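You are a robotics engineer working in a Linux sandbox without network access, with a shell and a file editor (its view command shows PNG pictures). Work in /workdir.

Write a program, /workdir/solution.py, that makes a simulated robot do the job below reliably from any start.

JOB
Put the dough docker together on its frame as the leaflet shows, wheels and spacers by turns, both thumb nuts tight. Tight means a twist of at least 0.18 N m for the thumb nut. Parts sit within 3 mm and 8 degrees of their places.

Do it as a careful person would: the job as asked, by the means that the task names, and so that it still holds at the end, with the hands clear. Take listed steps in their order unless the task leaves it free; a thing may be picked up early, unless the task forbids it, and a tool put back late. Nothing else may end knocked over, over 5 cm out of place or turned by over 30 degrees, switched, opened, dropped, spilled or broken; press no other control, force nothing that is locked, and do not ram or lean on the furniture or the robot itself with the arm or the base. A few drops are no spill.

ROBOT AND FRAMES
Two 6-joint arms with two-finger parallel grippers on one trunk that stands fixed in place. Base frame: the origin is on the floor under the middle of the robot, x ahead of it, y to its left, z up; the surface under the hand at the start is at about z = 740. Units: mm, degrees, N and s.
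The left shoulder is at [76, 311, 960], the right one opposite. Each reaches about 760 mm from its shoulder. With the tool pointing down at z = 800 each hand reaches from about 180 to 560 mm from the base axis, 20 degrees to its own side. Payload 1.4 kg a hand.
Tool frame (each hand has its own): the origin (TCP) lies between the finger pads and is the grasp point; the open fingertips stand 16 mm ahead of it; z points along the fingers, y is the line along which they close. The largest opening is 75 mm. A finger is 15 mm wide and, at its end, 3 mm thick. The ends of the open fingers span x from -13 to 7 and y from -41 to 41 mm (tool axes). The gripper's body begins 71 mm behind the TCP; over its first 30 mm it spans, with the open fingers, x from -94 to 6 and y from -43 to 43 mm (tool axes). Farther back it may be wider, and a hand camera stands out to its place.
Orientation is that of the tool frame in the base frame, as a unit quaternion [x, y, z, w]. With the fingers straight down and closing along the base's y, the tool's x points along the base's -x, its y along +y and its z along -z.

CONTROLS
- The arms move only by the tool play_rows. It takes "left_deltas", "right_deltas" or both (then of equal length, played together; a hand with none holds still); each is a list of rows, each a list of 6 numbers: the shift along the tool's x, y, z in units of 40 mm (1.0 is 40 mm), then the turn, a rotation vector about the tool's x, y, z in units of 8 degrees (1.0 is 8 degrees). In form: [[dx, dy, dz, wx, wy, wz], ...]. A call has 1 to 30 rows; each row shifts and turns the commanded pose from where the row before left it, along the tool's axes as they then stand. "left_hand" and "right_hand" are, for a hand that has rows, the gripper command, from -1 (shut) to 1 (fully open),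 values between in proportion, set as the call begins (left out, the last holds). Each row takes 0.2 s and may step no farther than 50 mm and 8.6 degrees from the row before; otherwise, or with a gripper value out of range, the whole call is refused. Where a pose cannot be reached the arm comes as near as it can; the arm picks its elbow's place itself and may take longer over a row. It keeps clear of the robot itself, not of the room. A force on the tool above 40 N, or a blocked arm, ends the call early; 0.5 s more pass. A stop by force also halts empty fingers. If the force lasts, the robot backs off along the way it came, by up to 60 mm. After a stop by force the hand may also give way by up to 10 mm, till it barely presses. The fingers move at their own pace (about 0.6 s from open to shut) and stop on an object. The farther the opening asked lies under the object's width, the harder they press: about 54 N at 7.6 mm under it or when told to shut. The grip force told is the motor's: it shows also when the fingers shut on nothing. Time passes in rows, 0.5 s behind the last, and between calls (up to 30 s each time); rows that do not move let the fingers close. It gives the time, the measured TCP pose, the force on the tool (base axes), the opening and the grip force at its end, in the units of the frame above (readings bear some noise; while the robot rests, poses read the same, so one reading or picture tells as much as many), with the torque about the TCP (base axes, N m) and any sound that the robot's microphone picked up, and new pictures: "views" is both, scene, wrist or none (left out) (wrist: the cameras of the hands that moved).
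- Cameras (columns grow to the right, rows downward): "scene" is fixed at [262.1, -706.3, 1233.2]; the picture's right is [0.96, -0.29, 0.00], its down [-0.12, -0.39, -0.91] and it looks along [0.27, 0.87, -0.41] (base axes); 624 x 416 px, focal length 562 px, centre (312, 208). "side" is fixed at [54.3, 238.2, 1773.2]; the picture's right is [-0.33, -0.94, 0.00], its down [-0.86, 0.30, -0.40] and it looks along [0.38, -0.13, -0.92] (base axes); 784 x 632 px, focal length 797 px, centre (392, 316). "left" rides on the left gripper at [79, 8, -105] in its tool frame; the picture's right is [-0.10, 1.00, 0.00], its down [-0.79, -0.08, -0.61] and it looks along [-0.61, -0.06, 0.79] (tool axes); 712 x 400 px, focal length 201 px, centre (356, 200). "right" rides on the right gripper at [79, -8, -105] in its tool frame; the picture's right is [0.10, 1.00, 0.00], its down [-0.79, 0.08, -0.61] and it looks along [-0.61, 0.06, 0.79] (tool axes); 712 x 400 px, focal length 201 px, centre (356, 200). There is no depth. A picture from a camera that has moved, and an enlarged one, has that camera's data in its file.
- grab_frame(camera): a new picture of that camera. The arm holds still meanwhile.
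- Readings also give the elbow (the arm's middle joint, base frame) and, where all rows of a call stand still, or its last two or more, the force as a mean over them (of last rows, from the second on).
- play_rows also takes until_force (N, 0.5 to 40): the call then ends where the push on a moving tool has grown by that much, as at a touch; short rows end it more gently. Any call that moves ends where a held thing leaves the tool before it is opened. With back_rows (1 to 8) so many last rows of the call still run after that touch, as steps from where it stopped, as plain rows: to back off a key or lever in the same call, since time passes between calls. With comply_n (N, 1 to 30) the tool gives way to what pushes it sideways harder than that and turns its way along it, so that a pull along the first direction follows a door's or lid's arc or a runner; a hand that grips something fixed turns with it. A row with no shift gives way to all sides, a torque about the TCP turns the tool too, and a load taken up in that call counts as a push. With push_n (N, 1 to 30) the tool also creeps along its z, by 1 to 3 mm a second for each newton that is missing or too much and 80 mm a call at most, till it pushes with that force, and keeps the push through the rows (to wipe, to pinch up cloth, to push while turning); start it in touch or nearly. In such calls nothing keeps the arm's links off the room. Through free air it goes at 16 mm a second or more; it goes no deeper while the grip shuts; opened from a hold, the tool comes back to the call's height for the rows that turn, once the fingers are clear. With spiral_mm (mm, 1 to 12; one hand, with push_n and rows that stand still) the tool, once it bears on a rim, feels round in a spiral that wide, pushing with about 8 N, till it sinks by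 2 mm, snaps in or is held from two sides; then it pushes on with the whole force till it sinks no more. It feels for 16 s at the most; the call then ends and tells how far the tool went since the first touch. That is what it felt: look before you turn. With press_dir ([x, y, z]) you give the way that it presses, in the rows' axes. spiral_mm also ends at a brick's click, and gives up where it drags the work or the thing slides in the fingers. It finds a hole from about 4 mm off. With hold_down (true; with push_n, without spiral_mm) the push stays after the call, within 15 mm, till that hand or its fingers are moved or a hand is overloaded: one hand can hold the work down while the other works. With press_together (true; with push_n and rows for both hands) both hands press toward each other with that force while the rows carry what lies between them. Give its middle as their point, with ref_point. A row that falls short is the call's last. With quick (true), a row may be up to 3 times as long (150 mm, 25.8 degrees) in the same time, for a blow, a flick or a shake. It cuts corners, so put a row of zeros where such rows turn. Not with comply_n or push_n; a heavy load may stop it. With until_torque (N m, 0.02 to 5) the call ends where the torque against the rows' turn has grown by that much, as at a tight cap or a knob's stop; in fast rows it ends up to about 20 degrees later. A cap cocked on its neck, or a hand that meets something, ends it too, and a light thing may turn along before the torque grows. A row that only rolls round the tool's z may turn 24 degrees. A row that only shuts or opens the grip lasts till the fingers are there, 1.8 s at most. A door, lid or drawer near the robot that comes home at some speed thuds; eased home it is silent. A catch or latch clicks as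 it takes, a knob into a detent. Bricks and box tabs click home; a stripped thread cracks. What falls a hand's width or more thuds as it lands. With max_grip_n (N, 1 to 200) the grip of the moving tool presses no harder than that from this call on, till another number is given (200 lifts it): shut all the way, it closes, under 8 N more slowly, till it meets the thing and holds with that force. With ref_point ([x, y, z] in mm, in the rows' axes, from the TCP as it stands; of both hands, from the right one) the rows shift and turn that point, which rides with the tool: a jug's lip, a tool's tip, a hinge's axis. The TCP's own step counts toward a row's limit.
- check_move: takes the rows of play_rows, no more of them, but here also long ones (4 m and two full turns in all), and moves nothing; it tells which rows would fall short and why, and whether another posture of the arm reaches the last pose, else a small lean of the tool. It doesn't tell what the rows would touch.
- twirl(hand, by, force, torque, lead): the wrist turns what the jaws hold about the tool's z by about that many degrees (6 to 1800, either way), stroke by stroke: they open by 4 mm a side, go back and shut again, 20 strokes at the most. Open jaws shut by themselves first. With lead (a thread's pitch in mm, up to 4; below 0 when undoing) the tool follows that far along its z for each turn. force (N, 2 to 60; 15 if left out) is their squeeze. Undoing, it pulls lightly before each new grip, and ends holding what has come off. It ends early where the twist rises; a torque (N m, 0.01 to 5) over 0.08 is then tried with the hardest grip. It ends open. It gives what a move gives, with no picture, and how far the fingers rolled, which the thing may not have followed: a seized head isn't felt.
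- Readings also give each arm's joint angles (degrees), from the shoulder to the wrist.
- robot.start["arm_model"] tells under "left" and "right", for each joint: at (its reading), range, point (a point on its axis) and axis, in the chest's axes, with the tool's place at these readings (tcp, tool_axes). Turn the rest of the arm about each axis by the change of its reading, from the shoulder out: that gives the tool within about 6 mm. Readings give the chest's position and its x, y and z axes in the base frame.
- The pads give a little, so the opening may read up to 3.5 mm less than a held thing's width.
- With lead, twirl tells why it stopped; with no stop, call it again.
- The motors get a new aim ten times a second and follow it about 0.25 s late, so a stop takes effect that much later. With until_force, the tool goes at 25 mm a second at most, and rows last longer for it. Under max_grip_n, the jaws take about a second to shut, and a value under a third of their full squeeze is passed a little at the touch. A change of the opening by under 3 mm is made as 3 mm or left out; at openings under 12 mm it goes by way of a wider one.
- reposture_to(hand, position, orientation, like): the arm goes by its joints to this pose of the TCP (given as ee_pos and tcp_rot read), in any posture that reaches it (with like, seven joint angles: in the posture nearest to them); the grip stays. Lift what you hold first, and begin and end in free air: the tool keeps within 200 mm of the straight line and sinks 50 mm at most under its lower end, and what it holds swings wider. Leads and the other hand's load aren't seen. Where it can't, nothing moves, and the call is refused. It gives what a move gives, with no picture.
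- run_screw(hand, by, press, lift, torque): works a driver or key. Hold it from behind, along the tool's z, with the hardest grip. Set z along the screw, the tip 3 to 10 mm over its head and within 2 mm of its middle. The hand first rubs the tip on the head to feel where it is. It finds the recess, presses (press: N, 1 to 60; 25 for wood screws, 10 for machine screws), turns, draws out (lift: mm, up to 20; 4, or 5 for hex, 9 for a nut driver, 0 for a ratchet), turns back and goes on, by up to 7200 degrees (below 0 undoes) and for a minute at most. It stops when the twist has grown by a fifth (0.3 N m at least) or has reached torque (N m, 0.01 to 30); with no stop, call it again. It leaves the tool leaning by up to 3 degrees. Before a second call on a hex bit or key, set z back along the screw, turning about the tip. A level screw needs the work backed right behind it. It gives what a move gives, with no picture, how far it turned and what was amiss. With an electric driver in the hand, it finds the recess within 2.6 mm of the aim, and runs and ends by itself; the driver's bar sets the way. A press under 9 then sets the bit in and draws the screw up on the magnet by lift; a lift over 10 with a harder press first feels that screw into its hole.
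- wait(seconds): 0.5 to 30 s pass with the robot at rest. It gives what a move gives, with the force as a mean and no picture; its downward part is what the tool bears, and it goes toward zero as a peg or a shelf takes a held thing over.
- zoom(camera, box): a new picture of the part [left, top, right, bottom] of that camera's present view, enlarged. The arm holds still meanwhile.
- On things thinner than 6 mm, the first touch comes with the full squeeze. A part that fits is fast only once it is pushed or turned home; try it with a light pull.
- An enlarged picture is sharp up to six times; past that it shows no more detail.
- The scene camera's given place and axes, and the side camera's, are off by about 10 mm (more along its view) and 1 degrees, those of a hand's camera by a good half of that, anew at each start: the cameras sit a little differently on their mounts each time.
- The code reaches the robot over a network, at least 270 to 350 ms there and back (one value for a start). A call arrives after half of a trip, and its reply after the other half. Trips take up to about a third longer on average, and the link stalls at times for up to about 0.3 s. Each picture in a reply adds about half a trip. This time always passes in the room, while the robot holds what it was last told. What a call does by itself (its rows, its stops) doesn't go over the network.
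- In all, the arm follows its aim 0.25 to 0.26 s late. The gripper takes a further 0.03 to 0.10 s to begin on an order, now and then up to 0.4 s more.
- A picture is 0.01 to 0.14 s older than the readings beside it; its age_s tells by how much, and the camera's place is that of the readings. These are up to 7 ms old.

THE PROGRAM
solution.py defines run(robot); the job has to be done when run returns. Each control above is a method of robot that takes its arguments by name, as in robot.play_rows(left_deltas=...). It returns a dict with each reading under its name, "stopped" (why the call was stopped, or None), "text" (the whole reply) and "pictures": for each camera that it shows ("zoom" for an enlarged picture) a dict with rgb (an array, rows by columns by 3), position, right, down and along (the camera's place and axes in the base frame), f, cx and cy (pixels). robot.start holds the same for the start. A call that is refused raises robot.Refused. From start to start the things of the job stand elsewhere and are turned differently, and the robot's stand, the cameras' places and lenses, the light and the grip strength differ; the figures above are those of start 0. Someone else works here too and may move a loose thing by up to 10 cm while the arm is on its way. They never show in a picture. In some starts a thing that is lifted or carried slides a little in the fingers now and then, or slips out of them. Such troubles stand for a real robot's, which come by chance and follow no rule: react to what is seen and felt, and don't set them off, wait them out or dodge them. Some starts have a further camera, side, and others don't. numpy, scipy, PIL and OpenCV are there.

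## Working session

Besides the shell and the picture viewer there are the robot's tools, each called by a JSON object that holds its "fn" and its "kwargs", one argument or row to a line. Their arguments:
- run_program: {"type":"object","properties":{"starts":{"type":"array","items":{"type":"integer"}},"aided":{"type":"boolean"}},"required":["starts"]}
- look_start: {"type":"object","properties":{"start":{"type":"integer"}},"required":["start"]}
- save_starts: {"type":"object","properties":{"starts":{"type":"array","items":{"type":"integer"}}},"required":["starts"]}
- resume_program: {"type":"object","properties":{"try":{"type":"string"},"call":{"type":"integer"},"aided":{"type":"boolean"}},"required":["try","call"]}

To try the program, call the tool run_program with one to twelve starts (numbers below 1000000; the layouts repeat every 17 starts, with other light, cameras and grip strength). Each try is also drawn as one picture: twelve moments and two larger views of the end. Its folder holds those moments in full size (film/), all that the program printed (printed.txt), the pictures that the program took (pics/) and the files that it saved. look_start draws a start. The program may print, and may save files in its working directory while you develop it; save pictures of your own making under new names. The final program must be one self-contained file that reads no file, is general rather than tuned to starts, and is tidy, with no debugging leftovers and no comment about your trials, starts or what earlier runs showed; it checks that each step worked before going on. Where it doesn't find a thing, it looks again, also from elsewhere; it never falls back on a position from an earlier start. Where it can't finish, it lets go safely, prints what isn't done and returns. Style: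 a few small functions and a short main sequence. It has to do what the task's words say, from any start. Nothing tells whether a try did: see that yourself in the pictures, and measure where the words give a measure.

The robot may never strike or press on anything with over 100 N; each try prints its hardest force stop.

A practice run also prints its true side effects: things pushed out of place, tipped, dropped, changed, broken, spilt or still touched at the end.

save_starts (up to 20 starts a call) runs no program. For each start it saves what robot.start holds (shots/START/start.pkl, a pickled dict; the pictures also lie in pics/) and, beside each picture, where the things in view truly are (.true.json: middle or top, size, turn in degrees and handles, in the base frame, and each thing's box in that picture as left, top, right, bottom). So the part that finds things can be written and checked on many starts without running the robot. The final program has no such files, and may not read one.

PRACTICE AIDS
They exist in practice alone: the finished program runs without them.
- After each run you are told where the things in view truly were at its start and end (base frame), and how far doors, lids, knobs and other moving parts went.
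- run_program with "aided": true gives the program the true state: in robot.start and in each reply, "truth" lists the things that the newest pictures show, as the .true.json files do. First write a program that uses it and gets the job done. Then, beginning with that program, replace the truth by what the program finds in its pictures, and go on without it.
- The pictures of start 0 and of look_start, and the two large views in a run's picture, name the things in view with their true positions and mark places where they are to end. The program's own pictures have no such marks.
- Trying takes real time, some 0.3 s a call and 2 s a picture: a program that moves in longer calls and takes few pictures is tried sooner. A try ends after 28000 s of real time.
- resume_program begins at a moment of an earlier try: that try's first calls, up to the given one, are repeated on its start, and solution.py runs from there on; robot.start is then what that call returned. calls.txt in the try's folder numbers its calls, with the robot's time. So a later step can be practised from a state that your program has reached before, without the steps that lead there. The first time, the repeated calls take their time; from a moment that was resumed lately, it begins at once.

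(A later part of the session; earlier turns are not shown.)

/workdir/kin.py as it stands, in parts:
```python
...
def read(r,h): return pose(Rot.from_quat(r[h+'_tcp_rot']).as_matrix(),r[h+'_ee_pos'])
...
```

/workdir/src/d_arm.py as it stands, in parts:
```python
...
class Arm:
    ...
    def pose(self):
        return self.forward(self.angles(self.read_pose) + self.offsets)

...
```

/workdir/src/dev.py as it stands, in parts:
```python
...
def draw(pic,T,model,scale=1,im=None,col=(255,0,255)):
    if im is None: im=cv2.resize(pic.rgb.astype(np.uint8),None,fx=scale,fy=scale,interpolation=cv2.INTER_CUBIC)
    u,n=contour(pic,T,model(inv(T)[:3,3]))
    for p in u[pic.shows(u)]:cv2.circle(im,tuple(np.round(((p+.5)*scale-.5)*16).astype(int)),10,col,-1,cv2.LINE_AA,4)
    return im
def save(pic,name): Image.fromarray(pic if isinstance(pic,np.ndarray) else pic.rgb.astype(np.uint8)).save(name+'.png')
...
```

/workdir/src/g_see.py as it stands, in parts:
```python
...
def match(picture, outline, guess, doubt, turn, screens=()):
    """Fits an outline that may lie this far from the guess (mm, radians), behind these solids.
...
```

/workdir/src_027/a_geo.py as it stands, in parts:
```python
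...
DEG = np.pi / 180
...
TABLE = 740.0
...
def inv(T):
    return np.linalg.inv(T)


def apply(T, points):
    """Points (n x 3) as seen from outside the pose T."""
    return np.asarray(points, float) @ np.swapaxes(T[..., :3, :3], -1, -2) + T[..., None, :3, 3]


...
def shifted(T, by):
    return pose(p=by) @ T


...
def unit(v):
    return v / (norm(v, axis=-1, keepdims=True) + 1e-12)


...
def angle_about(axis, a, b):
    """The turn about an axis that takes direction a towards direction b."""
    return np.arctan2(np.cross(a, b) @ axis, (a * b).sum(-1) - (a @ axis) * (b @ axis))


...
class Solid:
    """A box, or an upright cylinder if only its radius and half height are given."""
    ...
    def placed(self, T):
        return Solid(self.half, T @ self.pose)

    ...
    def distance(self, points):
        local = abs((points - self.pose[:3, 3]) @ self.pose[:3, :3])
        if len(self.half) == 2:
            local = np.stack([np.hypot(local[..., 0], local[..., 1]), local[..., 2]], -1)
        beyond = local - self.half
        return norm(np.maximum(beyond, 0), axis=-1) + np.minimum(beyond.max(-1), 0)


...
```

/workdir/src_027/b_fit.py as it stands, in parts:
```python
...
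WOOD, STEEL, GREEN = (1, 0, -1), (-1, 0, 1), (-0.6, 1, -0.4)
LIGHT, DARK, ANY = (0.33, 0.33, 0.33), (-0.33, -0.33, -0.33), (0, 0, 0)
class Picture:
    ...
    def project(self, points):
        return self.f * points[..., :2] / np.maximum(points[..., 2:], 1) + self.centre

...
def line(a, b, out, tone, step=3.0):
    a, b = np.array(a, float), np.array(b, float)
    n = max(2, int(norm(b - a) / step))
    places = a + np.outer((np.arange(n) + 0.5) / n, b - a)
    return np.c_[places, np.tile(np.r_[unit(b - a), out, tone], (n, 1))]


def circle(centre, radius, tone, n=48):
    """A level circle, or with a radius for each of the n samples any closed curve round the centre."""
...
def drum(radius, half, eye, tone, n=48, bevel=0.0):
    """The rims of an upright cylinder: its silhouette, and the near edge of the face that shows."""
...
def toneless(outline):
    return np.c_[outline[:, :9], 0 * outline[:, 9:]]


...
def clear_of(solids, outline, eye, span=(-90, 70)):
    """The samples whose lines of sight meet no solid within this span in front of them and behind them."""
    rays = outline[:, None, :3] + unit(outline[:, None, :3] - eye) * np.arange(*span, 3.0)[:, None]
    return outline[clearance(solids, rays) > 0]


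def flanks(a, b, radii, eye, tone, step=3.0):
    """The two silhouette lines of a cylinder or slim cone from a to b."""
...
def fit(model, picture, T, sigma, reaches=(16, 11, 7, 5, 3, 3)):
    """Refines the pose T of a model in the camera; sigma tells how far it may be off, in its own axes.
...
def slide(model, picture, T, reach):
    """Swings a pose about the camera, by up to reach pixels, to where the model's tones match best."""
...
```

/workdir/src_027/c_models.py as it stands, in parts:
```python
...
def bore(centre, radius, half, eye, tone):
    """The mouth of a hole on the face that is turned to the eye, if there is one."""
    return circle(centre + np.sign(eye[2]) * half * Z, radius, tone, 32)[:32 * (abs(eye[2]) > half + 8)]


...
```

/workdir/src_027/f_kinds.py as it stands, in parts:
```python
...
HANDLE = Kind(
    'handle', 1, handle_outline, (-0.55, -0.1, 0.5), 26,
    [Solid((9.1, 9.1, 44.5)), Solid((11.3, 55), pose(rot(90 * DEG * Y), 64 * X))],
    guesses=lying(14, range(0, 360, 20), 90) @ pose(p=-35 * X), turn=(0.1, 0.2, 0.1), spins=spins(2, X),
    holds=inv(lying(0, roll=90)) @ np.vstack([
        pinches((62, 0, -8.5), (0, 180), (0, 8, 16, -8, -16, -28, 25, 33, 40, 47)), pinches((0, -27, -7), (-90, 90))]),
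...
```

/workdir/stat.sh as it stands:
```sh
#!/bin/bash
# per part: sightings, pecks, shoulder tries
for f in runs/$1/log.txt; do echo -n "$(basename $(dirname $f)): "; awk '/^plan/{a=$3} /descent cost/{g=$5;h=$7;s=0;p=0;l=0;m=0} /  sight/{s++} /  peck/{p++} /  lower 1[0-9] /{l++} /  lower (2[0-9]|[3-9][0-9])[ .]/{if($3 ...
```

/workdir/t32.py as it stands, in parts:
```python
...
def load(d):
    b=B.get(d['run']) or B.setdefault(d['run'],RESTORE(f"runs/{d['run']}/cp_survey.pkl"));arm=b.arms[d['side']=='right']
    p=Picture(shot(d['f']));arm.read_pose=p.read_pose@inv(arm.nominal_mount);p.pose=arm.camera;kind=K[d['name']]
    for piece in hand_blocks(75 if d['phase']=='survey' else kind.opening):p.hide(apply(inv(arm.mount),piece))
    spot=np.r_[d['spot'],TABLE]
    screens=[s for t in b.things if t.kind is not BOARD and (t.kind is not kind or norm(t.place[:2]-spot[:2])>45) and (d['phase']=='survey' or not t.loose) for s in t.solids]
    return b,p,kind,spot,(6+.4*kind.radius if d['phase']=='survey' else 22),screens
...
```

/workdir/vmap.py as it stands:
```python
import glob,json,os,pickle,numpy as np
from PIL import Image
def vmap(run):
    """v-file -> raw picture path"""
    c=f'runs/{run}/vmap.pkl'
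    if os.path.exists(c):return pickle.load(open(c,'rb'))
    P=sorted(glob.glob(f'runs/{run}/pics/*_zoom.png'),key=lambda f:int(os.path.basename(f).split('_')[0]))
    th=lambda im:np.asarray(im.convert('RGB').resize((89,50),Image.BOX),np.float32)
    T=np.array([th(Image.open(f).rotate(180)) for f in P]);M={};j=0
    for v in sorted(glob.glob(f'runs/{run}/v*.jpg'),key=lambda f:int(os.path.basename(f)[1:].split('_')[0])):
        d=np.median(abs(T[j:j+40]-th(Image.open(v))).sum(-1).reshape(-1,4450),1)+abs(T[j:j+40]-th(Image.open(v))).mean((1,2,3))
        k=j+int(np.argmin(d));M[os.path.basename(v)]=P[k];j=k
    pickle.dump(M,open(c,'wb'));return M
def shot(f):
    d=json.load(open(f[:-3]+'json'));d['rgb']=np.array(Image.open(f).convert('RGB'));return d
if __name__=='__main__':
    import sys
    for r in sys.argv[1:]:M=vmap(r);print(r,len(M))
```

View /workdir/a.png

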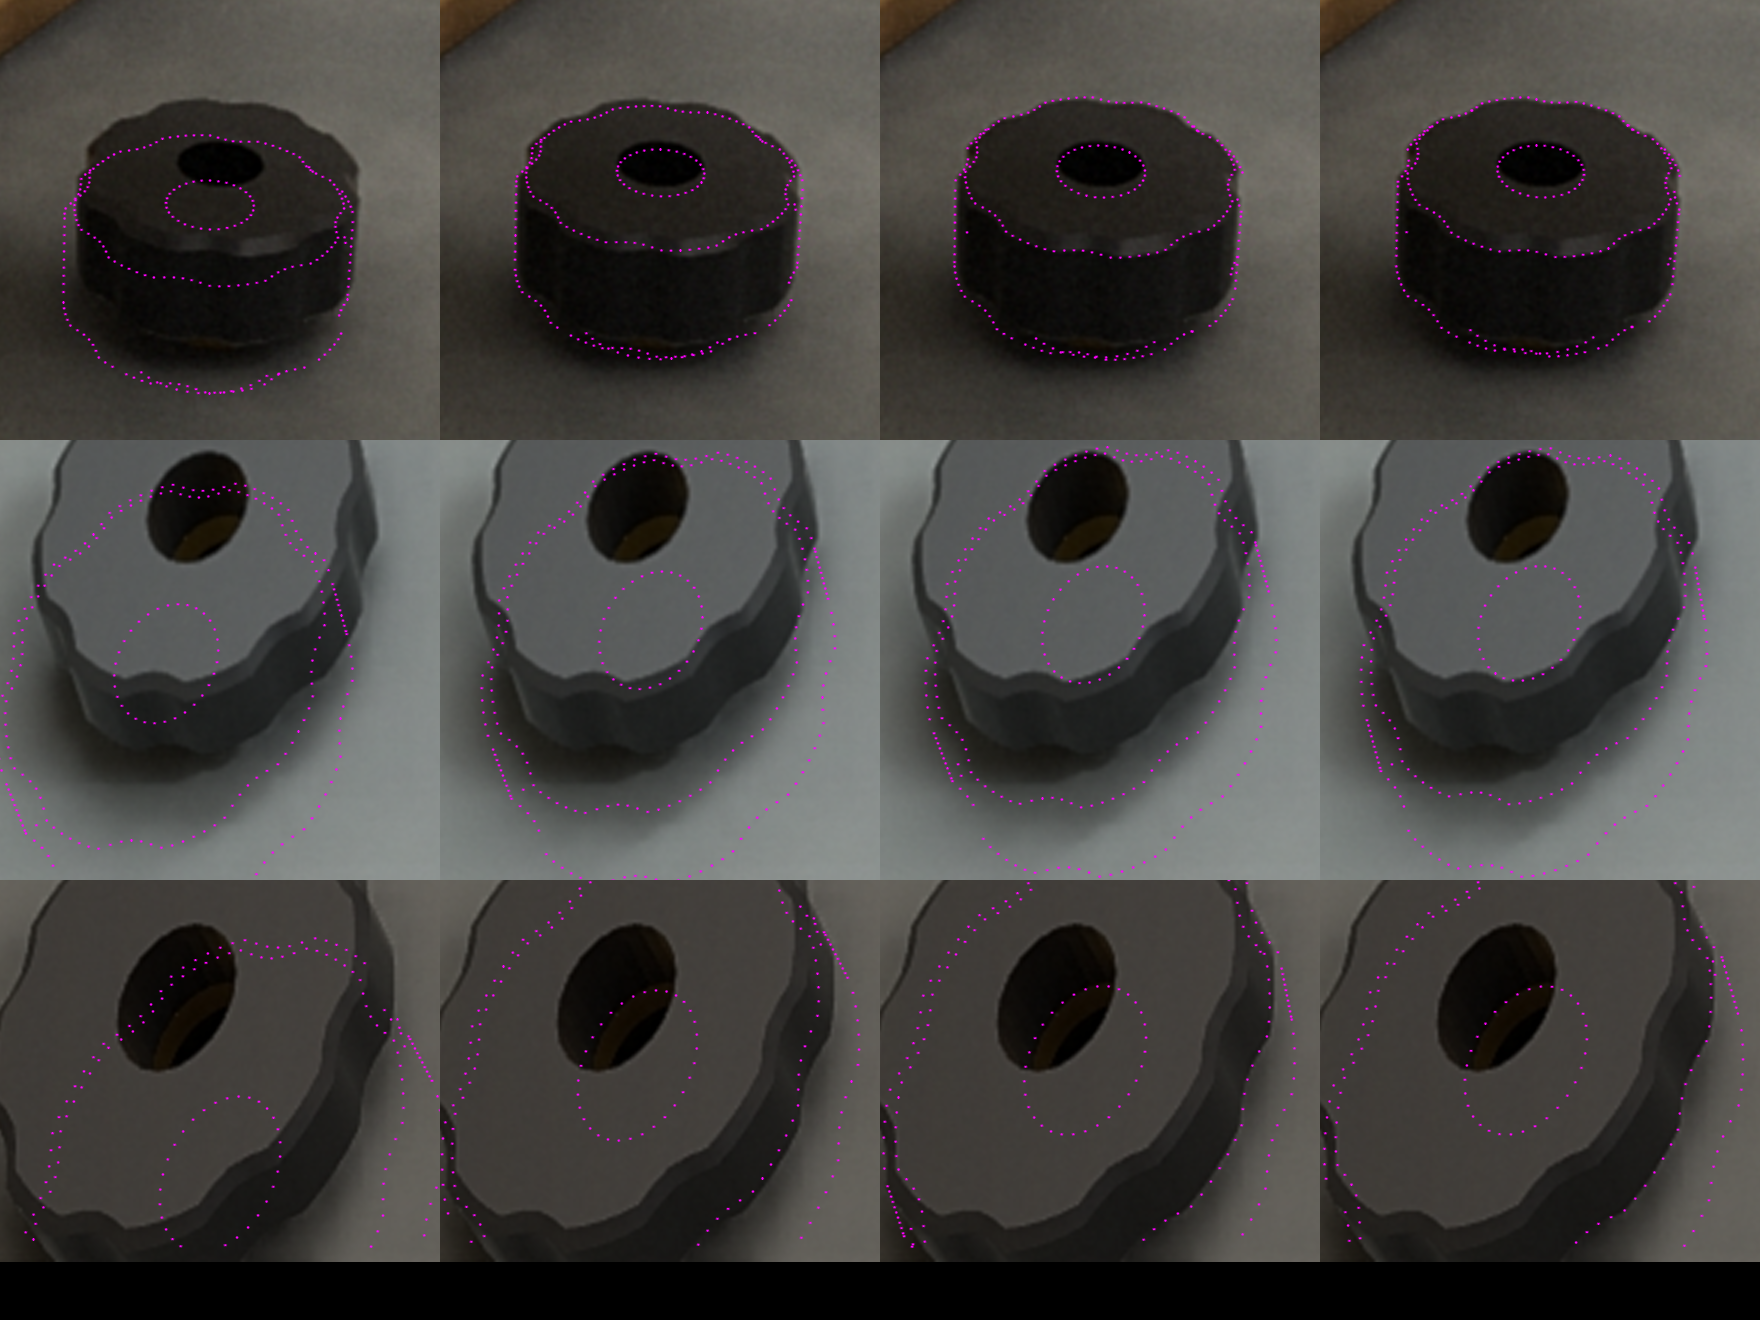

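```bash
cd /workdir; cat > t35.py <<'EOF'
from t32 import *
def nut3(eye):
    lobes = 13.95 - 0.77 * np.maximum(0, np.cos(np.arange(96) * 30 * DEG) + 0.06)
    boss = np.vstack([drum(8, 9.53, eye, WOOD), flanks(-9.53 * Z, -5.5 * Z, 8, eye, WOOD, 0.5)])
    boss = boss[boss[:, 2] < 0];knob=drum(lobes, 5.5, eye, DARK, 96, 0.93)
    rim=circle(0*Z,lobes,DARK,96)[:,:3];a=angle_about(Z,-eye*[1,1,0],rim-eye*[1,1,0])
    sides=[line(rim[k]-4.5*Z,rim[k]+4.5*Z,unit(rim[k]),DARK,.9) for k in(a.argmin(),a.argmax())]*int(norm(eye[:2])>20+abs(eye[2])/3)
    return np.vstack(sides+[knob[knob[:,9:].any(1)], bore(0, 4.24, 5.5 if eye[2] > 0 else 9.53, eye, DARK if eye[2]>0 else ANY),
                      clear_of([Solid((13.3, 5.3))], boss, eye) if eye[2] > -5.5 else boss])
def match3(picture, outline, guess, doubt, turn, screens, mode):
    screens = [solid.placed(inv(guess)) for solid in screens if solid.distance(guess[:3, 3]) < 150]
    def model(eye):return clear_of(screens, outline(eye), eye, (-90, 0))
    T = inv(picture.pose) @ guess;eye=inv(T)[:3, 3];vis=len(model(eye))/len(outline(eye))
    if vis < .4:return guess, 0.0
    T[:3, 3] = slide(model, picture, T, picture.f * doubt * norm(T[:3, 3])/T[2,3]**2)[:3, 3]
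    sigma = np.r_[np.full(3, 0.6 * doubt), np.broadcast_to(turn, 3)]
    plain=lambda e:toneless(model(e))
    T, _, _ = fit(model if mode else plain, picture, T, sigma, (14, 9, 6))
    T, share, _ = fit(plain, picture, T, sigma, (5, 3, 3))
    eye=inv(T)[:3, 3];vis=len(model(eye))/len(outline(eye))
    return picture.pose @ T, share*min(1,vis/.8)
def ident3(p,kind,outline,spot,doubt,screens,mode):
    best=(None,0)
    for guess in shifted(kind.guesses,spot):
        T,s=match3(p,outline,guess,doubt,kind.turn,screens,mode)
        if s>best[1]+.02 and -25<apply(T,kind.hull)[:,2].min()-TABLE<45:best=(T,s)
        if best[1]>.85:break
    return best
if __name__=='__main__':
  name=sys.argv[1];t0=time.time()
  for d in [d for d in D if d['name']==name][int(sys.argv[2])::2]:
    b,p,kind,spot,doubt,screens=load(d);doubt=max(doubt,15)
    true=d['dist']<(60 if kind is HANDLE else 30);out=[]
    for o,mode in((nut3,0),(nut3,1),(nut2,1)):
        T,s=ident3(p,kind,o,spot,doubt,screens,mode)
        out+=['%.2f'%s,'-' if T is None else '%.0f/%d'%((T[:3,3]-d['true']['centre'])[2],np.degrees(np.arccos(T[2,2])))]
    print(d['run'],d['v'][:4],d['phase'][:3],'TRUE ' if true else 'false','old %.2f'%d['old'],*out,d['true']['tilt'],flush=True)
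  print(time.time()-t0)
EOF
(timeout 560 python3 t35.py 'thumb nut' 0 > o1.txt) & (timeout 560 python3 t35.py 'thumb nut' 1 > o2.txt) ; wait; cat o2.txt >> o1.txt; for f in o1; do grep TRUE $f.txt | sort -k7,7n | head -26; echo; grep false $f.txt | sort -k7,7nr | head -8; tail -1 $f.txt; done
```

```text
027_start6 v058 rev TRUE  old 0.58 0.52 8/54 0.53 8/54 0.67 7/179 0
027_start6 v026 rev TRUE  old 0.62 0.66 4/8 0.95 5/0 0.66 5/3 0
027_start1 v427 rev TRUE  old 0.73 0.70 1/107 0.69 1/107 0.71 6/1 0
027_start7 v015 sur TRUE  old 0.74 0.72 4/96 0.93 -2/1 0.82 1/3 0
013_start7 v015 sur TRUE  old 0.73 0.75 5/97 0.95 -1/1 0.82 0/3 0
012_start13 v015 sur TRUE  old 0.81 0.82 -0/1 0.81 -1/1 0.85 -0/0 0
019_start5 v016 sur TRUE  old 0.79 0.82 -3/1 0.82 -3/1 0.76 -2/4 0
019_start14 v014 sur TRUE  old 0.87 0.83 3/1 0.83 3/1 0.87 3/1 0
027_start8 v015 sur TRUE  old 0.85 0.83 1/0 0.83 1/0 0.86 1/0 0
012_start14 v012 sur TRUE  old 0.72 0.84 -0/1 0.87 0/1 0.81 0/0 0
019_start6 v014 sur TRUE  old 0.84 0.86 1/2 0.95 -0/1 0.89 1/0 0
027_start3 v192 rev TRUE  old 0.80 0.86 0/1 0.90 -0/1 0.96 -0/0 0
019_start14 v012 sur TRUE  old 0.76 0.87 -1/1 0.87 -1/1 0.83 -1/0 0
019_start8 v015 sur TRUE  old 0.85 0.87 1/0 0.87 1/0 0.88 1/0 0
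012_start10 v015 sur TRUE  old 0.83 0.88 1/0 0.89 1/0 0.89 2/0 0
012_start13 v014 sur TRUE  old 0.87 0.89 2/1 0.89 2/1 0.89 2/0 0
012_start15 v015 sur TRUE  old 0.83 0.89 -1/1 0.89 -1/1 0.89 -1/0 0
012_start15 v014 sur TRUE  old 0.83 0.90 -1/1 0.90 -1/1 0.88 -1/0 0
012_start9 v014 sur TRUE  old 0.74 0.90 -3/0 0.89 -2/0 0.84 -2/0 0
019_start6 v013 sur TRUE  old 0.83 0.90 -0/1 0.90 -1/1 0.87 -1/0 0
027_start14 v014 sur TRUE  old 0.75 0.90 -1/1 0.89 -1/1 0.85 -0/0 0
027_start2 v015 sur TRUE  old 0.76 0.90 -1/0 0.90 -1/0 0.84 -1/0 0
027_start6 v013 sur TRUE  old 0.85 0.90 -1/1 0.90 -1/1 0.86 -1/0 0
027_start6 v059 sur TRUE  old 0.85 0.90 -2/1 0.90 -2/1 0.87 -2/0 0
013_start11 v014 sur TRUE  old 0.86 0.91 0/1 0.91 0/1 0.91 1/0 0
027_start6 v032 rev TRUE  old 0.64 0.91 4/0 0.91 4/0 0.68 4/4 0

019_start14 v013 sur false old 0.55 0.67 -17/90 0.68 -17/90 0.74 -17/90 0
027_start3 v022 sur false old 0.66 0.67 -5/53 0.61 -7/54 0.66 -7/53 0
012_start14 v019 sur false old 0.55 0.65 13/53 0.74 1/54 0.74 -1/54 0
027_start14 v020 sur false old 0.58 0.64 -17/90 0.66 -16/90 0.69 -12/90 0
027_start1 v014 sur false old 0.58 0.63 4/93 0.63 4/93 0.61 -1/52 0
012_start10 v033 sur false old 0.55 0.61 2/45 0.63 5/45 0.56 -1/50 0
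012_start10 v017 sur false old 0.55 0.58 5/56 0.54 2/53 0.56 -3/8 0
012_start14 v013 sur false old 0.55 0.58 -22/55 0.57 -22/55 0.61 -22/54 0
101.90247750282288
```

```bash
cd /workdir; cat > t34.py <<'EOF'
from t35 import *
ims=[]
for run,v in (('027_start6','v058'),('027_start1','v427')):
    d=next(d for d in D if d['run']==run and d['v'].startswith(v));b,p,kind,spot,doubt,screens=load(d)
    T=inv(p.pose)@shifted(kind.guesses[1],spot);row=[];Ts=[T.copy()]
    T[:3,3]=slide(nut3,p,T,p.f*doubt*norm(T[:3,3])/T[2,3]**2)[:3,3];Ts.append(T.copy())
    sigma = np.r_[np.full(3, 0.6 * doubt), np.broadcast_to(kind.turn, 3)];pl=lambda e:toneless(nut3(e))
    T,s,_=fit(nut3,p,T,sigma,(14,9,6));Ts.append(T);T,s,_=fit(pl,p,T,sigma,(5,3,3));Ts.append(T)
    print([(p.pose@T)[:3,3] for T in Ts],s,d['true']['centre'],p.f,norm(T[:3,3]))
    c=p.project(T[:3,3]).astype(int)*2
    for T in Ts:
        im=np.pad(draw(p,T,nut3,2),((300,300),(300,300),(0,0)));row.append(im[c[1]+300-180:c[1]+300+180,c[0]+300-180:c[0]+300+180][::-1,::-1])
    ims.append(np.hstack(row))
Image.fromarray(np.vstack(ims)).save('a.png')
EOF
python3 t34.py; awk '$4=="TRUE"{print $9}' o1.txt | sort -n | tr '\n' ' '
```

```text
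[array([484.77, 175.27, 749.5 ]), array([489.  , 184.47, 767.8 ]), array([487.74, 182.02, 769.82]), array([487.77, 181.79, 769.83])] 0.28654970760233917 [492.0, 168.0, 757.0] 518.3 154.64028714263787
[array([422.  , 247.87, 749.5 ]), array([426.68, 252.08, 758.86]), array([425.61, 251.76, 759.88]), array([425.36, 251.62, 759.87])] 0.6521739130434783 [434.0, 254.0, 757.0] 510.2 166.6186087574445
0.53 0.69 0.81 0.82 0.83 0.83 0.84 0.87 0.87 0.87 0.87 0.88 0.89 0.89 0.89 0.89 0.89 0.90 0.90 0.90 0.90 0.90 0.90 0.91 0.91 0.91 0.91 0.91 0.91 0.91 0.92 0.93 0.93 0.93 0.93 0.93 0.93 0.93 0.93 0.93 0.93 0.94 0.94 0.94 0.94 0.94 0.94 0.95 0.95 0.95 0.95 0.95 0.95 0.95 0.95 0.96 0.96 0.96 0.96 0.96 0.96 0.96 0.97 0.97 0.97 0.97 0.97 0.97 0.97 0.98 0.98 0.98 0.98 0.98 0.98 0.99 0.99 1.00 1.00 
```

View /workdir/a.png

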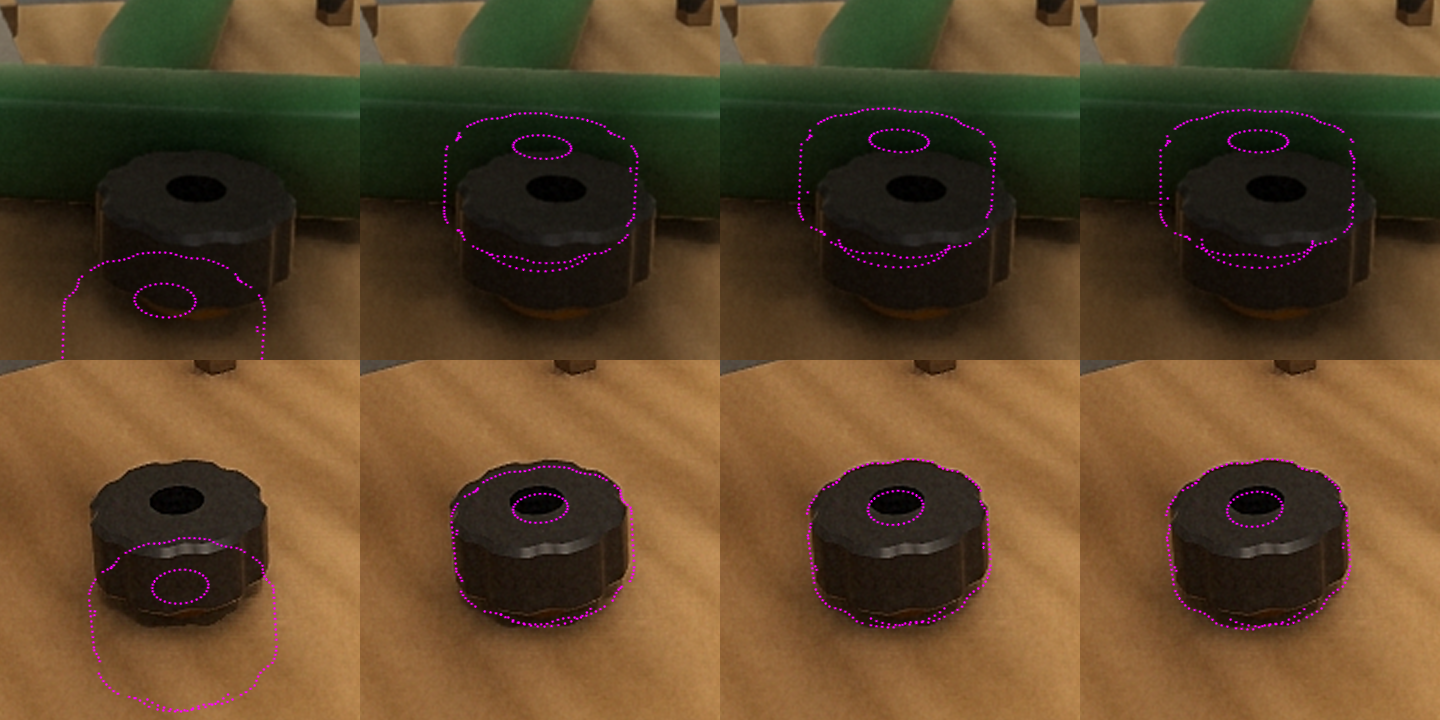

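```bash
cd /workdir; python3 - <<'EOF'
import glob,re,collections,numpy as np
S=collections.defaultdict(list)
for f in glob.glob('runs/027_*/log.txt'):
    L=open(f).read().split('\n')
    for i,l in enumerate(L):
        m=re.match(r'  measure (.*?) ([\d.]+) ',l)
        if m:
            nx=L[i+1].split();ctx='find' if nx and nx[0]=='found' else 'table' if nx[:2]==['at','hold'] else 'hand' if nx and nx[0] in('sight','descent','measure') else 'other:'+(nx[0] if nx else '')
            S[m[1],ctx].append(float(m[2]))
for k in sorted(S):
    v=np.sort(S[k]);print(k,len(v),v[:14],'med',np.median(v))
EOF
```

```text
('handle', 'find') 7 [0.95 0.96 0.97 0.98 0.98 0.98 0.99] med 0.98
('handle', 'hand') 46 [0.51 0.57 0.85 0.9  0.91 0.93 0.93 0.94 0.94 0.94 0.95 0.95 0.95 0.95] med 0.95
('handle', 'other:STOPPED') 1 [0.98] med 0.98
('handle', 'other:TROUBLE') 3 [0.29 0.31 0.35] med 0.31
('handle', 'other:plan') 5 [0.87 0.93 0.94 0.97 0.98] med 0.94
('handle', 'table') 16 [0.61 0.72 0.75 0.83 0.89 0.89 0.9  0.92 0.94 0.94 0.96 0.97 0.97 0.98] med 0.9299999999999999
('side plate', 'find') 7 [0.9  0.91 0.92 0.92 0.94 0.96 0.97] med 0.92
('side plate', 'hand') 188 [0.73 0.81 0.83 0.84 0.84 0.85 0.85 0.85 0.86 0.86 0.86 0.86 0.86 0.86] med 0.9
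('side plate', 'other:TROUBLE') 1 [0.4] med 0.4
('side plate', 'table') 13 [0.84 0.91 0.91 0.91 0.91 0.92 0.92 0.92 0.92 0.93 0.93 0.94 0.94] med 0.92
('spacer', 'find') 24 [0.89 0.91 0.91 0.92 0.92 0.93 0.93 0.94 0.94 0.94 0.94 0.94 0.95 0.95] med 0.945
('spacer', 'hand') 127 [0.95 0.96 0.96 0.96 0.96 0.97 0.97 0.97 0.97 0.98 0.98 0.98 0.98 0.98] med 1.0
('spacer', 'other:TROUBLE') 1 [0.18] med 0.18
('spacer', 'table') 24 [0.95 0.95 0.96 0.97 0.97 0.97 0.97 0.97 0.97 0.98 0.98 0.98 0.98 0.98] med 0.98
('thumb nut', 'find') 76 [0.9  0.93 0.93 0.93 0.93 0.93 0.93 0.93 0.94 0.94 0.94 0.94 0.94 0.94] med 0.95
('thumb nut', 'hand') 59 [0.94 0.95 0.95 0.96 0.96 0.96 0.96 0.96 0.96 0.96 0.96 0.96 0.96 0.96] med 0.98
('thumb nut', 'other:TROUBLE') 6 [0.38 0.42 0.44 0.47 0.51 0.54] med 0.45499999999999996
('thumb nut', 'table') 12 [0.59 0.93 0.93 0.93 0.93 0.94 0.94 0.95 0.95 0.95 0.96 0.96] med 0.94
('wheel', 'find') 32 [0.7  0.78 0.81 0.81 0.82 0.82 0.83 0.83 0.84 0.84 0.84 0.85 0.85 0.85] med 0.865
('wheel', 'hand') 181 [0.22 0.28 0.68 0.68 0.69 0.69 0.7  0.71 0.71 0.71 0.72 0.72 0.72 0.73] med 0.86
('wheel', 'other:TROUBLE') 1 [0.22] med 0.22
('wheel', 'table') 33 [0.89 0.89 0.9  0.9  0.9  0.9  0.91 0.91 0.91 0.91 0.91 0.91 0.91 0.92] med 0.92
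```

```bash
cd /workdir; grep -n "plan ha" runs/027_start4/log.txt; awk '/plan ha/{n++} n>=2' runs/027_start4/log.txt | cut -c1-230 | head -60; ./stat.sh '027_*'
```

```text
232:plan ha@550,355 l c2.0 t13 h21 t 481.20
237:plan ha@544,353 l c2.4 t17 h21 t 490.00
247:plan ha@545,353 l c5.4 t17 h21 t 513.10
257:plan ha@545,361 l c5.9 t34 h-71 ->335,-2 y0 T89 t 532.60
267:plan ha@335,11 l c2.1 t16 h41 t 573.40
plan ha@544,353 l c2.4 t17 h21 t 490.00
  identify handle [544.88 353.87] 0.95 [543.7  353.28 758.11]
  neighbour board 0.61 [-3.85 -0.89 -2.35]
  neighbour side plate 0.10 [6.13 4.99 0.47]
  approach [-1.18 -0.59 -6.37] 0.16 cost 0.78
  measure handle 0.98 [ 0.   -0.06 -0.61] [ 0.13  0.26 -0.  ]
  at hold [-1.34  0.24 -2.14]
  width 21.90
  measure handle 0.29 [-3.16 -1.94 -2.37] [-0.71  0.12  1.8 ]
TROUBLE the handle is not where it should be
plan ha@545,353 l c5.4 t17 h21 t 513.10
  identify handle [545.09 353.18] 0.61 [543.87 361.97 759.06]
  neighbour board 0.63 [-1.02 -0.08 -1.1 ]
  neighbour side plate 0.00 [ 5.28  6.39 -0.65]
  approach [-1.23  8.79 -4.37] 6.21 cost 0.70
  measure handle 0.61 [-0.18 -0.61 -1.95] [-0.1  -0.33  0.35]
  at hold [-0.87 -0.5  -0.96]
  width 21.90
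  measure handle 0.35 [-0.76  0.08 -1.78] [0.15 0.25 2.7 ]
TROUBLE the handle is not where it should be
plan ha@545,361 l c5.9 t34 h-71 ->335,-2 y0 T89 t 532.60
  identify handle [545.38 361.6 ] 0.91 [544.23 367.11 754.16]
  neighbour board 0.89 [ 8.35  1.5  -5.88]
  neighbour side plate 0.97 [-3.95  0.15 -5.32]
  approach [ -1.15   5.51 -11.88] 2.89 cost 0.76
  measure handle 0.94 [-0.81  0.05 -1.7 ] [0.9  0.08 0.09]
  at hold [ 0.25 -2.12  1.43]
  width 17.70
  measure handle 0.99 [-0.33  0.86  0.65] [-0.61 -0.13 -0.16]
  measure handle 0.97 [ 0.69 -0.15  0.41] [0.07 0.1  0.08]
plan ha@335,11 l c2.1 t16 h41 t 573.40
  identify handle [335.4   11.81] 0.84 [338.44  15.65 751.15]
  approach [ 3.04  3.84 -0.45] 2.17 cost 1.02
  measure handle 0.89 [-2.13 -2.29  0.2 ] [ 0.52 -0.29 -0.03]
  at hold [-0.38 -1.17  0.29]
  width 21.90
  measure handle 0.99 [-0.11 -0.47  0.62] [-1.38 -0.69 -0.26]
  descent cost 0.87 gap 1.00 heading -103.53
  measure handle 0.95 [ 0.18  0.4  -0.11] [ 0.74  0.91 -0.15]
  sight 0.68 [-8.11 -0.41 -3.49] [-1.71 -0.61  0.18] error [ 7.23  0.23 11.97] miss [-0.82 -0.06 -7.66] ('true', [5.0, -80.0, 110.0], 'tilts', 179, 0, 'yaws', -90.0, -91.0)
  sight 0.60 [-7.68 -0.6  -4.39] [-1.77 -0.7   0.17] error [ 6.83  0.38 12.88] miss [-0.82 -0.06 -7.65] ('true', [5.0, -80.0, 110.0], 'tilts', 179, 0, 'yaws', -90.0, -91.0)
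  measure handle 0.96 [-0.03 -0.33  0.89] [-0.08  0.09 -0.02]
  sight 0.69 [-8.49 -1.25 -4.7 ] [-1.83 -0.8   0.14] error [ 1.44 -0.66  4.85] miss [ 0.48 -1.02  0.94] ('true', [-1.0, -80.0, 104.0], 'tilts', 178, 0, 'yaws', -90.0, -91.0)
  measure handle 0.95 [-0.08  0.15  0.43] [ 0.2   0.07 -0.05]
  sight 0.59 [-9.3  -0.97 -5.62] [-1.79 -0.79  0.15] error [ 1.04 -2.84  6.18] miss [ 0.26 -2.15  1.82] ('true', [-2.0, -82.0, 105.0], 'tilts', 178, 0, 'yaws', -90.0, -91.0)
  measure handle 0.95 [-0.26 -0.07  0.42] [-0.01 -0.01  0.01]
  sight 0.58 [-8.35 -0.03 -5.29] [-1.78 -0.76  0.14] error [-0.22 -1.54  3.33] miss [ 0.7  -0.44 -0.04] ('true', [-3.0, -81.0, 102.0], 'tilts', 178, 0, 'yaws', -90.0, -91.0)
  measure handle 0.95 [0.1  0.07 0.34] [ 0.07  0.05 -0.07]
  sight 0.60 [-7.08  1.14 -5.54] [-1.74 -0.68  0.08] error [-0.78 -1.11  3.54] miss [ 0.28  0.21 -0.49] ('true', [-4.0, -80.0, 102.0], 'tilts', 178, 0, 'yaws', -90.0, -91.0)
  measure handle 0.95 [ 0.24  0.13 -0.87] [ 0.05 -0.05 -0.02]
  sight 0.60 [-7.07  0.88 -5.64] [-1.73 -0.68  0.07] error [0.43 0.07 3.02] miss [ 0.23 -0.12 -0.92] ('true', [-2.0, -79.0, 101.0], 'tilts', 178, 0, 'yaws', -90.0, -91.0)
  peck [-0.08  0.17 -4.31]
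  measure handle 0.95 [0.35 0.06 0.58] [ 0.1   0.08 -0.04]
  sight 0.58 [-6.62  0.88 -5.24] [-1.78 -0.78  0.13] error [-0.11  0.16 -4.13] miss [ 0.84 -0.23  0.87] ('true', [-2.0, -79.0, 94.0], 'tilts', 179, 0, 'yaws', -90.0, -91.0)
  lower 13 0 [  0.09  -0.42 -11.49] [  0.54   0.46 -17.3 ] [-0.4, 1.1, -0.1]
  lower 19 0 [  0.54   0.46 -17.3 ] [  0.39   0.25 -23.11] [-1.5, 1.4, -0.6]
  down 37.01 [  0.32   0.19 -37.43] [-1.8, 1.1, -0.1]
  down 50.91 [  0.14   0.47 -50.84] [-1.4, 1.4, 0.2]
  down 64.81 [ -0.3    0.63 -63.95] [-1.2, 2.8, 0.3]
  down 78.70 [  0.78   0.35 -66.63] [-3.1, 3.4, 2.8]
027_start1: whl g9 h-42 s4 p1 l1 m0 | spr g1 h0 s8 p1 l4 m0 | whr g1 h0 s7 p1 l4 m0 | spr g1 h18 s9 p2 l3 m0 | whr g1 h8 s7 p1 l4 m0 | spl g1 h-35 s5 p1 l4 m0 | whl g1 h-35 s10 p2 l1 m0 | [T handle is no longer] hal g1 h-114 s5 p1 l2 m0 | [T side plate would not] [T side plate would not] [T side plate would not] [T side plate would not] sil g1 h-89 s5 p1 l3 m0 | thl g1 h-42 s9 p1 l0 m0 | [T thumb nut was found] [T thumb nut was found] [T thumb nut was found] [T thumb nut was found] [T thumb nut was found] [T thumb nut was found] [T thumb nut was found] 
027_start12: whl g9 h-43 s5 p1 l3 m0 | spl g1 h-30 s4 p1 l1 m0 | whl g1 h-43 s9 p1 l1 m0 | spl g1 h-30 s7 p1 l1 m0 | [T wheel is not to] whr g1 h10 s9 p1 l3 m0 | spl g1 h-30 s6 p1 l4 m0 | whl g1 h-30 s6 p1 l4 m0 | hal g1 h-82 s5 p1 l2 m0 | sil g1 h-90 s6 p2 l1 m0 | [T thumb nut is no] thl g1 h-32 s5 p1 l0 m0 | thl g1 h-31 s8 p4 l0 m0 | 
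027_start14: whr g25 h1 s6 p1 l4 m0 | spr g1 h1 s5 p1 l4 m0 | whr g1 h0 s4 p1 l1 m0 | spr g1 h19 s6 p1 l2 m0 | whr g1 h7 s5 p1 l1 m0 | spr g1 h30 s6 p1 l4 m0 | whr g1 h19 s6 p1 l4 m0 | hal g1 h-104 s4 p1 l2 m0 | sil g1 h-87 s6 p1 l2 m0 | thl g1 h-44 s5 p1 l0 m0 | [T fingers slipped off the] [T thumb nut is not] [T frame is not to] [T frame is not to] [T frame is not to] [T frame is not to] [T frame is not to] 
027_start15: 
027_start2: whl g9 h-42 s4 p1 l1 m0 | spr g1 h0 s7 p1 l1 m0 | whr g1 h3 s7 p1 l1 m0 | [T spacer is not where] [T spacer is no longer] spl g1 h-35 s4 p1 l1 m0 | whr g1 h5 s11 p2 l4 m0 | spr g1 h30 s8 p2 l1 m0 | whr g1 h19 s5 p1 l3 m0 | hal g1 h-114 s5 p1 l2 m0 | sil g1 h-89 s8 p1 l17 m0 | thl g1 h-35 s7 p1 l0 m0 | 
027_start3: whl g9 h-41 s5 p1 l1 m0 | spr g1 h0 s5 p1 l2 m0 | whl g1 h-46 s6 p1 l3 m0 | spr g1 h19 s8 p1 l1 m0 | whr g1 h10 s5 p1 l4 m0 | spr g1 h31 s13 p3 l4 m0 | whr g1 h20 s7 p1 l1 m0 | hal g1 h-105 s5 p1 l2 m0 | [T left arm was stopped:] sil g1 h-88 s15 p5 l4 m0 | thl g1 h-40 s5 p1 l0 m0 | [T thumb nut was found] [T thumb nut was found] [T thumb nut was found] [T thumb nut was found] [T thumb nut was found] [T thumb nut was found] [T thumb nut was found] 
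027_start4: whl g1 h-35 s4 p1 l1 m0 | spr g1 h2 s8 p1 l4 m0 | whr g1 h-3 s5 p1 l2 m0 | spl g1 h-33 s6 p1 l1 m0 | whr g1 h8 s7 p1 l4 m0 | spr g1 h32 s5 p1 l4 m0 | whr g1 h18 s9 p3 l1 m0 | [T handle is not where] [T handle is not where] [T handle is not to] [T handle was found where] [T handle was found where] [T handle was found where] [T handle was found where] 
027_start6: [T thumb nut is not] [T thumb nut is not] [T thumb nut is not] thr g1 h31 s5 p1 l0 m0 | [T thumb nut is no] thr g1 h25 s7 p2 l0 m0 | 
027_start7: whl g1 h-40 s6 p1 l4 m0 | [T spacer is no longer] spr g1 h0 s8 p1 l1 m0 | whr g1 h-1 s4 p1 l1 m0 | spl g1 h-35 s5 p1 l1 m0 | whr g1 h12 s6 p1 l2 m0 | spr g1 h30 s5 p1 l1 m0 | whr g1 h18 s9 p1 l2 m0 | hal g1 h-105 s8 p1 l2 m0 | [T side plate is not] sil g1 h-89 s11 p1 l3 m0 | [T thumb nut is not] thr g1 h33 s5 p1 l0 m0 | [T thumb nut is not] [T thumb nut was found] [T thumb nut was found] [T thumb nut was found] [T thumb nut was found] [T thumb nut was found] [T thumb nut was found] 
027_start8: whl g1 h-43 s5 p1 l4 m0 | spr g1 h-1 s5 p1 l1 m0 | whr g1 h-5 s8 p1 l4 m0 | spr g1 h17 s4 p1 l1 m0 | whr g1 h6 s7 p1 l3 m0 | spl g1 h-37 s4 p1 l1 m0 | whl g1 h-36 s9 p2 l1 m0 | [T left arm was stopped:] hal g1 h-115 s6 p2 l2 m0 | sil g1 h-90 s11 p5 l2 m0 | thr g1 h22 s7 p2 l0 m0 | [T thumb nut does not] [T thumb nut does not] [T thumb nut does not] thl g1 h-43 s7 p2 l0 m0 | 
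```

```bash
cd /workdir; for s in 1 2 3 7 8 12 14 15; do echo == $s; awk '/plan ha/{n=1} /plan si/{n=0} n' runs/027_start$s/log.txt | grep -E "down|found|lower|TROUBLE" | cut -c1-120 | tail -12; done
```

```text
== 1
TROUBLE a handle is no longer where it was
  lower 13 0 [-0.22  0.95 -9.43] [ -0.51   0.76 -17.51] [-0.8, 0.4, -0.1]
  lower 19 0 [ -0.51   0.76 -17.51] [  0.28   1.2  -24.05] [-2.3, 2.1, 1.1]
  down 37.79 [ -0.96   0.61 -37.57] [-1.4, 1.2, 0.0]
  down 51.53 [ -1.46   0.   -49.42] [0.1, 0.7, 0.1]
  down 65.27 [ -1.02   0.54 -63.94] [-3.0, 3.7, 2.7]
  down 79.02 [ -1.2    0.11 -77.95] [-0.2, 0.6, 0.2]
  down 92.76 [ -1.68   0.45 -91.16] [1.1, 1.6, 1.7]
  down 106.50 [  -1.07    0.77 -105.69] [-0.8, 1.0, 0.6]
  found [-0.01 -0.35 -0.14] 0.07
== 2
  lower 13 0 [ 0.73  0.65 -8.58] [  0.33   1.13 -20.12] [-1.5, 1.3, -0.2]
  lower 19 0 [  0.33   1.13 -20.12] [ -1.11  -0.94 -21.9 ] [-2.4, 3.8, 1.9]
  down 36.00 [ -1.38   0.03 -35.43] [-0.1, 1.0, 0.9]
  down 50.10 [ -0.15   0.06 -49.25] [-0.8, 1.3, -0.4]
  down 64.20 [ -1.25   0.02 -63.84] [-1.0, 1.1, 0.1]
  down 78.30 [ -0.27   1.34 -76.65] [0.4, -0.7, -1.8]
  down 92.40 [ -1.84   0.31 -91.83] [-0.6, 1.7, 1.4]
  down 106.50 [  -0.62    1.09 -105.31] [-1.6, 1.2, 1.6]
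  found [-1.18  0.8   0.41] 0.67
== 3
  lower 13 0 [ 0.45  0.28 -9.3 ] [  0.58  -0.08 -18.83] [-1.4, 2.5, 0.7]
  lower 19 0 [  0.58  -0.08 -18.83] [  1.2    0.06 -24.14] [-0.8, 1.4, -0.3]
  down 37.86 [  0.57  -0.37 -38.44] [-3.5, 4.6, 3.3]
  down 51.59 [ -0.5    0.04 -50.98] [-0.8, 1.5, 0.3]
  down 65.32 [ -0.35  -0.93 -63.82] [-0.6, -0.6, 1.4]
  down 79.05 [ -0.1    0.05 -78.72] [-1.4, 1.7, 0.4]
  down 92.77 [ -0.13  -0.65 -93.32] [-0.9, 1.4, 1.6]
  down 106.50 [  -0.01   -0.22 -106.65] [-1.0, 1.1, 0.7]
  found [ 0.48 -0.    0.51] 0.81
== 7
  lower 13 0 [ 0.68 -0.3  -9.78] [ -0.52  -1.04 -17.  ] [-1.7, 1.9, 2.0]
  lower 19 0 [ -0.52  -1.04 -17.  ] [  0.37  -0.38 -24.71] [-1.0, 1.3, 0.4]
  down 38.34 [  0.23  -0.18 -37.47] [-1.2, 0.1, -0.5]
  down 51.98 [  0.11   0.15 -52.79] [-0.7, 1.3, 0.6]
  down 65.61 [ -0.12  -0.2  -65.32] [-0.2, -0.4, -0.5]
  down 79.24 [  0.57  -1.15 -79.22] [-0.1, 0.4, 0.7]
  down 92.87 [  0.96  -0.79 -94.3 ] [-1.1, 1.9, 0.5]
  down 106.50 [   0.66   -0.97 -106.2 ] [-1.6, 2.6, 1.9]
  found [-0.16  0.05  0.05] 1.05
== 8
TROUBLE the left arm was stopped: stopped in row 22 (left hand): the held thing left the tool; the commanded pose is now
  lower 13 0 [ -0.13   1.87 -10.2 ] [ -0.51   0.77 -19.35] [0.2, 0.2, 1.7]
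  lower 19 0 [ -0.51   0.77 -19.35] [ -0.16   1.7  -23.69] [0.1, 0.0, -0.3]
  down 37.49 [ -0.76   1.64 -39.26] [-1.1, 1.1, 1.3]
  down 51.29 [ -0.82   1.13 -53.87] [-2.1, 3.3, 1.7]
  down 65.10 [ -0.26   1.45 -66.42] [0.0, 1.5, 0.4]
  down 78.90 [ -1.54   0.15 -80.71] [-2.2, 3.1, 1.7]
  down 92.70 [ -1.74   0.54 -93.99] [-1.8, 2.9, 2.0]
  down 106.50 [  -0.42    0.54 -107.27] [0.0, 1.0, 1.0]
  found [-0.56  0.8  -0.11] 0.75
== 12
  lower 13 0 [ 0.62 -0.82 -8.83] [  0.48   0.39 -20.13] [-0.8, 1.5, -0.2]
  lower 19 0 [  0.48   0.39 -20.13] [  0.51  -0.13 -21.62] [-0.9, -0.3, -0.2]
  down 35.76 [ -0.58  -0.36 -35.21] [-1.8, 2.5, 1.5]
  down 49.91 [ -0.22  -0.48 -51.44] [-1.1, 0.0, 0.3]
  down 64.06 [  0.61   0.56 -63.67] [-0.8, 0.8, 1.7]
  down 78.21 [ -0.96  -0.94 -77.63] [0.2, 0.0, 0.2]
  down 92.35 [ -0.68  -1.67 -92.68] [-0.2, 2.4, 1.6]
  down 106.50 [   0.19   -1.68 -105.7 ] [-1.7, 2.3, 0.7]
  found [ 1.46 -0.25  0.25] 0.84
== 14
  lower 13 0 [  0.84  -0.79 -11.27] [  0.41  -0.89 -16.46] [0.2, 0.5, -0.1]
  lower 19 0 [  0.41  -0.89 -16.46] [  0.59  -0.28 -22.85] [-0.3, 1.7, -0.2]
  down 36.79 [  0.47  -1.58 -35.06] [2.0, -2.8, -4.0]
  down 50.73 [ -0.07  -0.42 -48.96] [-1.8, 4.4, 2.5]
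  down 64.67 [  0.38   0.18 -63.08] [0.0, -0.6, 0.4]
  down 78.62 [ -0.07   0.73 -76.76] [-1.3, 2.0, -0.4]
  down 92.56 [ -0.22   0.74 -90.77] [-0.1, 1.1, 0.7]
  down 106.50 [  -0.37    1.16 -105.38] [-1.5, 2.8, 1.2]
  found [-0.31 -0.26 -0.11] 0.21
== 15
```

```bash
cd /workdir; for s in 1 2 3 4 7 8 12 14; do echo -n "$s: "; awk '/plan ha/{n=1} /plan si/{n=0} n' runs/027_start$s/log.txt | grep -E "sight" | head -1 | cut -c1-200; done; echo; for s in 1 2 3 7 8 12 14; do echo -n "$s: "; awk '/plan si/{n=1} /plan th/{n=0} n' runs/027_start$s/log.txt | grep -E "sight" | head -1 | cut -c1-200; done; ls runs/027_start4/ | grep -E "^v1[3-6]" | tr '\n' ' '
```

```text
1:   sight 0.80 [-4.81 -2.62 -1.36] [-0.95  0.27 -0.47] error [ 4.76  1.09 12.86] miss [ 0.26 -2.04 -5.25] ('true', [5.0, -81.0, 112.0], 'tilts', 178, 0, 'yaws', -89.0, -91.0)
2:   sight 0.76 [-3.97 -3.53 -2.79] [-0.94  0.83 -0.74] error [ 3.44  4.15 15.26] miss [ 0.72 -0.15 -4.76] ('true', [4.0, -79.0, 113.0], 'tilts', 177, 0, 'yaws', -89.0, -91.0)
3:   sight 0.81 [-4.09  0.08 -0.3 ] [-1.2   0.33 -0.23] error [ 3.79  1.11 10.98] miss [-0.    0.92 -6.  ] ('true', [2.0, -80.0, 111.0], 'tilts', 179, 0, 'yaws', -90.0, -90.0)
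4:   sight 0.68 [-8.11 -0.41 -3.49] [-1.71 -0.61  0.18] error [ 7.23  0.23 11.97] miss [-0.82 -0.06 -7.66] ('true', [5.0, -80.0, 110.0], 'tilts', 179, 0, 'yaws', -90.0, -91.0)
7:   sight 0.79 [-1.69 -3.09 -1.89] [-0.45  0.12 -0.41] error [0.38 5.93 9.02] miss [-0.42  1.94 -9.89] ('true', [1.0, -76.0, 108.0], 'tilts', 178, 0, 'yaws', -90.0, -90.0)
8:   sight 0.85 [-1.86 -1.46  0.49] [-0.61  0.09 -0.21] error [ 4.61 -0.22 13.92] miss [ 2.82 -1.9  -2.02] ('true', [5.0, -82.0, 113.0], 'tilts', 179, 0, 'yaws', -90.0, -91.0)
12:   sight 0.81 [-4.06 -1.74 -3.49] [-0.53  0.37 -1.  ] error [ 4.47  1.42 14.39] miss [-0.62 -0.65 -5.94] ('true', [2.0, -80.0, 114.0], 'tilts', 179, 0, 'yaws', -90.0, -91.0)
14:   sight 0.83 [-4.45 -2.62 -1.93] [-0.24 -0.04 -0.26] error [ 2.85  2.98 11.25] miss [-1.09 -0.5  -7.84] ('true', [3.0, -80.0, 110.0], 'tilts', 178, 0, 'yaws', -90.0, -91.0)

1:   sight 0.78 [-1.36 -2.71  0.23] [-0.08  0.36 -0.36] error [-0.34  4.35  8.14] miss [-1.52  2.54 -7.26] ('true', [0.0, 3.0, 67.0], 'tilts', 1, 0, 'yaws', 90.0, -91.0)
2:   sight 0.81 [-1.7  -2.41  0.32] [-0.47  0.35 -0.15] error [ 2.2   5.09 13.86] miss [ 0.59  1.73 -1.98] ('true', [2.0, 3.0, 72.0], 'tilts', 1, 0, 'yaws', 90.0, -91.0)
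3:   sight 0.83 [ 0.57 -0.19  0.14] [-0.77  0.85  0.23] error [-4.39  2.2  15.27] miss [-3.5   2.06 -0.49] ('true', [-5.0, 0.0, 74.0], 'tilts', 1, 0, 'yaws', -90.0, -90.0)
7:   sight 0.90 [ 0.13 -0.18  1.7 ] [-0.17  0.46 -0.07] error [-1.84  3.87 12.69] miss [-1.6   3.03 -1.54] ('true', [-1.0, 3.0, 72.0], 'tilts', 1, 0, 'yaws', 91.0, -90.0)
8:   sight 0.81 [ 0.18 -3.03  0.89] [-0.58  0.13 -0.33] error [-0.04  5.73  9.51] miss [ 0.48  3.5  -5.31] ('true', [0.0, 4.0, 68.0], 'tilts', 2, 0, 'yaws', 91.0, -90.0)
12:   sight 0.76 [-0.56  2.08  1.28] [-0.58  0.72 -0.21] error [-0.46 -0.16 14.  ] miss [-0.87  1.25 -0.96] ('true', [0.0, 2.0, 74.0], 'tilts', 1, 0, 'yaws', 90.0, -91.0)
14:   sight 0.87 [ 0.11 -2.48  1.67] [-0.09  0.25 -0.41] error [-2.46  4.54 10.02] miss [-2.03  2.59 -3.92] ('true', [-2.0, 5.0, 69.0], 'tilts', 1, 0, 'yaws', 90.0, -91.0)
v130_m_handl.jpg v131_m_handl.jpg v132_m_handl.jpg v133_id_handl.jpg v134_m_handl.jpg v135_m_handl.jpg v136_m_handl.jpg v137_tips.jpg v138_tips.jpg v139_m_handl.jpg v140_tips.jpg v141_m_handl.jpg v142_tips.jpg v143_m_handl.jpg v144_tips.jpg v145_m_handl.jpg v146_tips.jpg v147_m_handl.jpg v148_tips.jpg v149_m_handl.jpg v150_tips.jpg v151_tips.jpg v152_m_handl.jpg v153_tips.jpg v154_m_handl.jpg v155_tips.jpg v156_m_handl.jpg v157_id_handl.jpg 
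```

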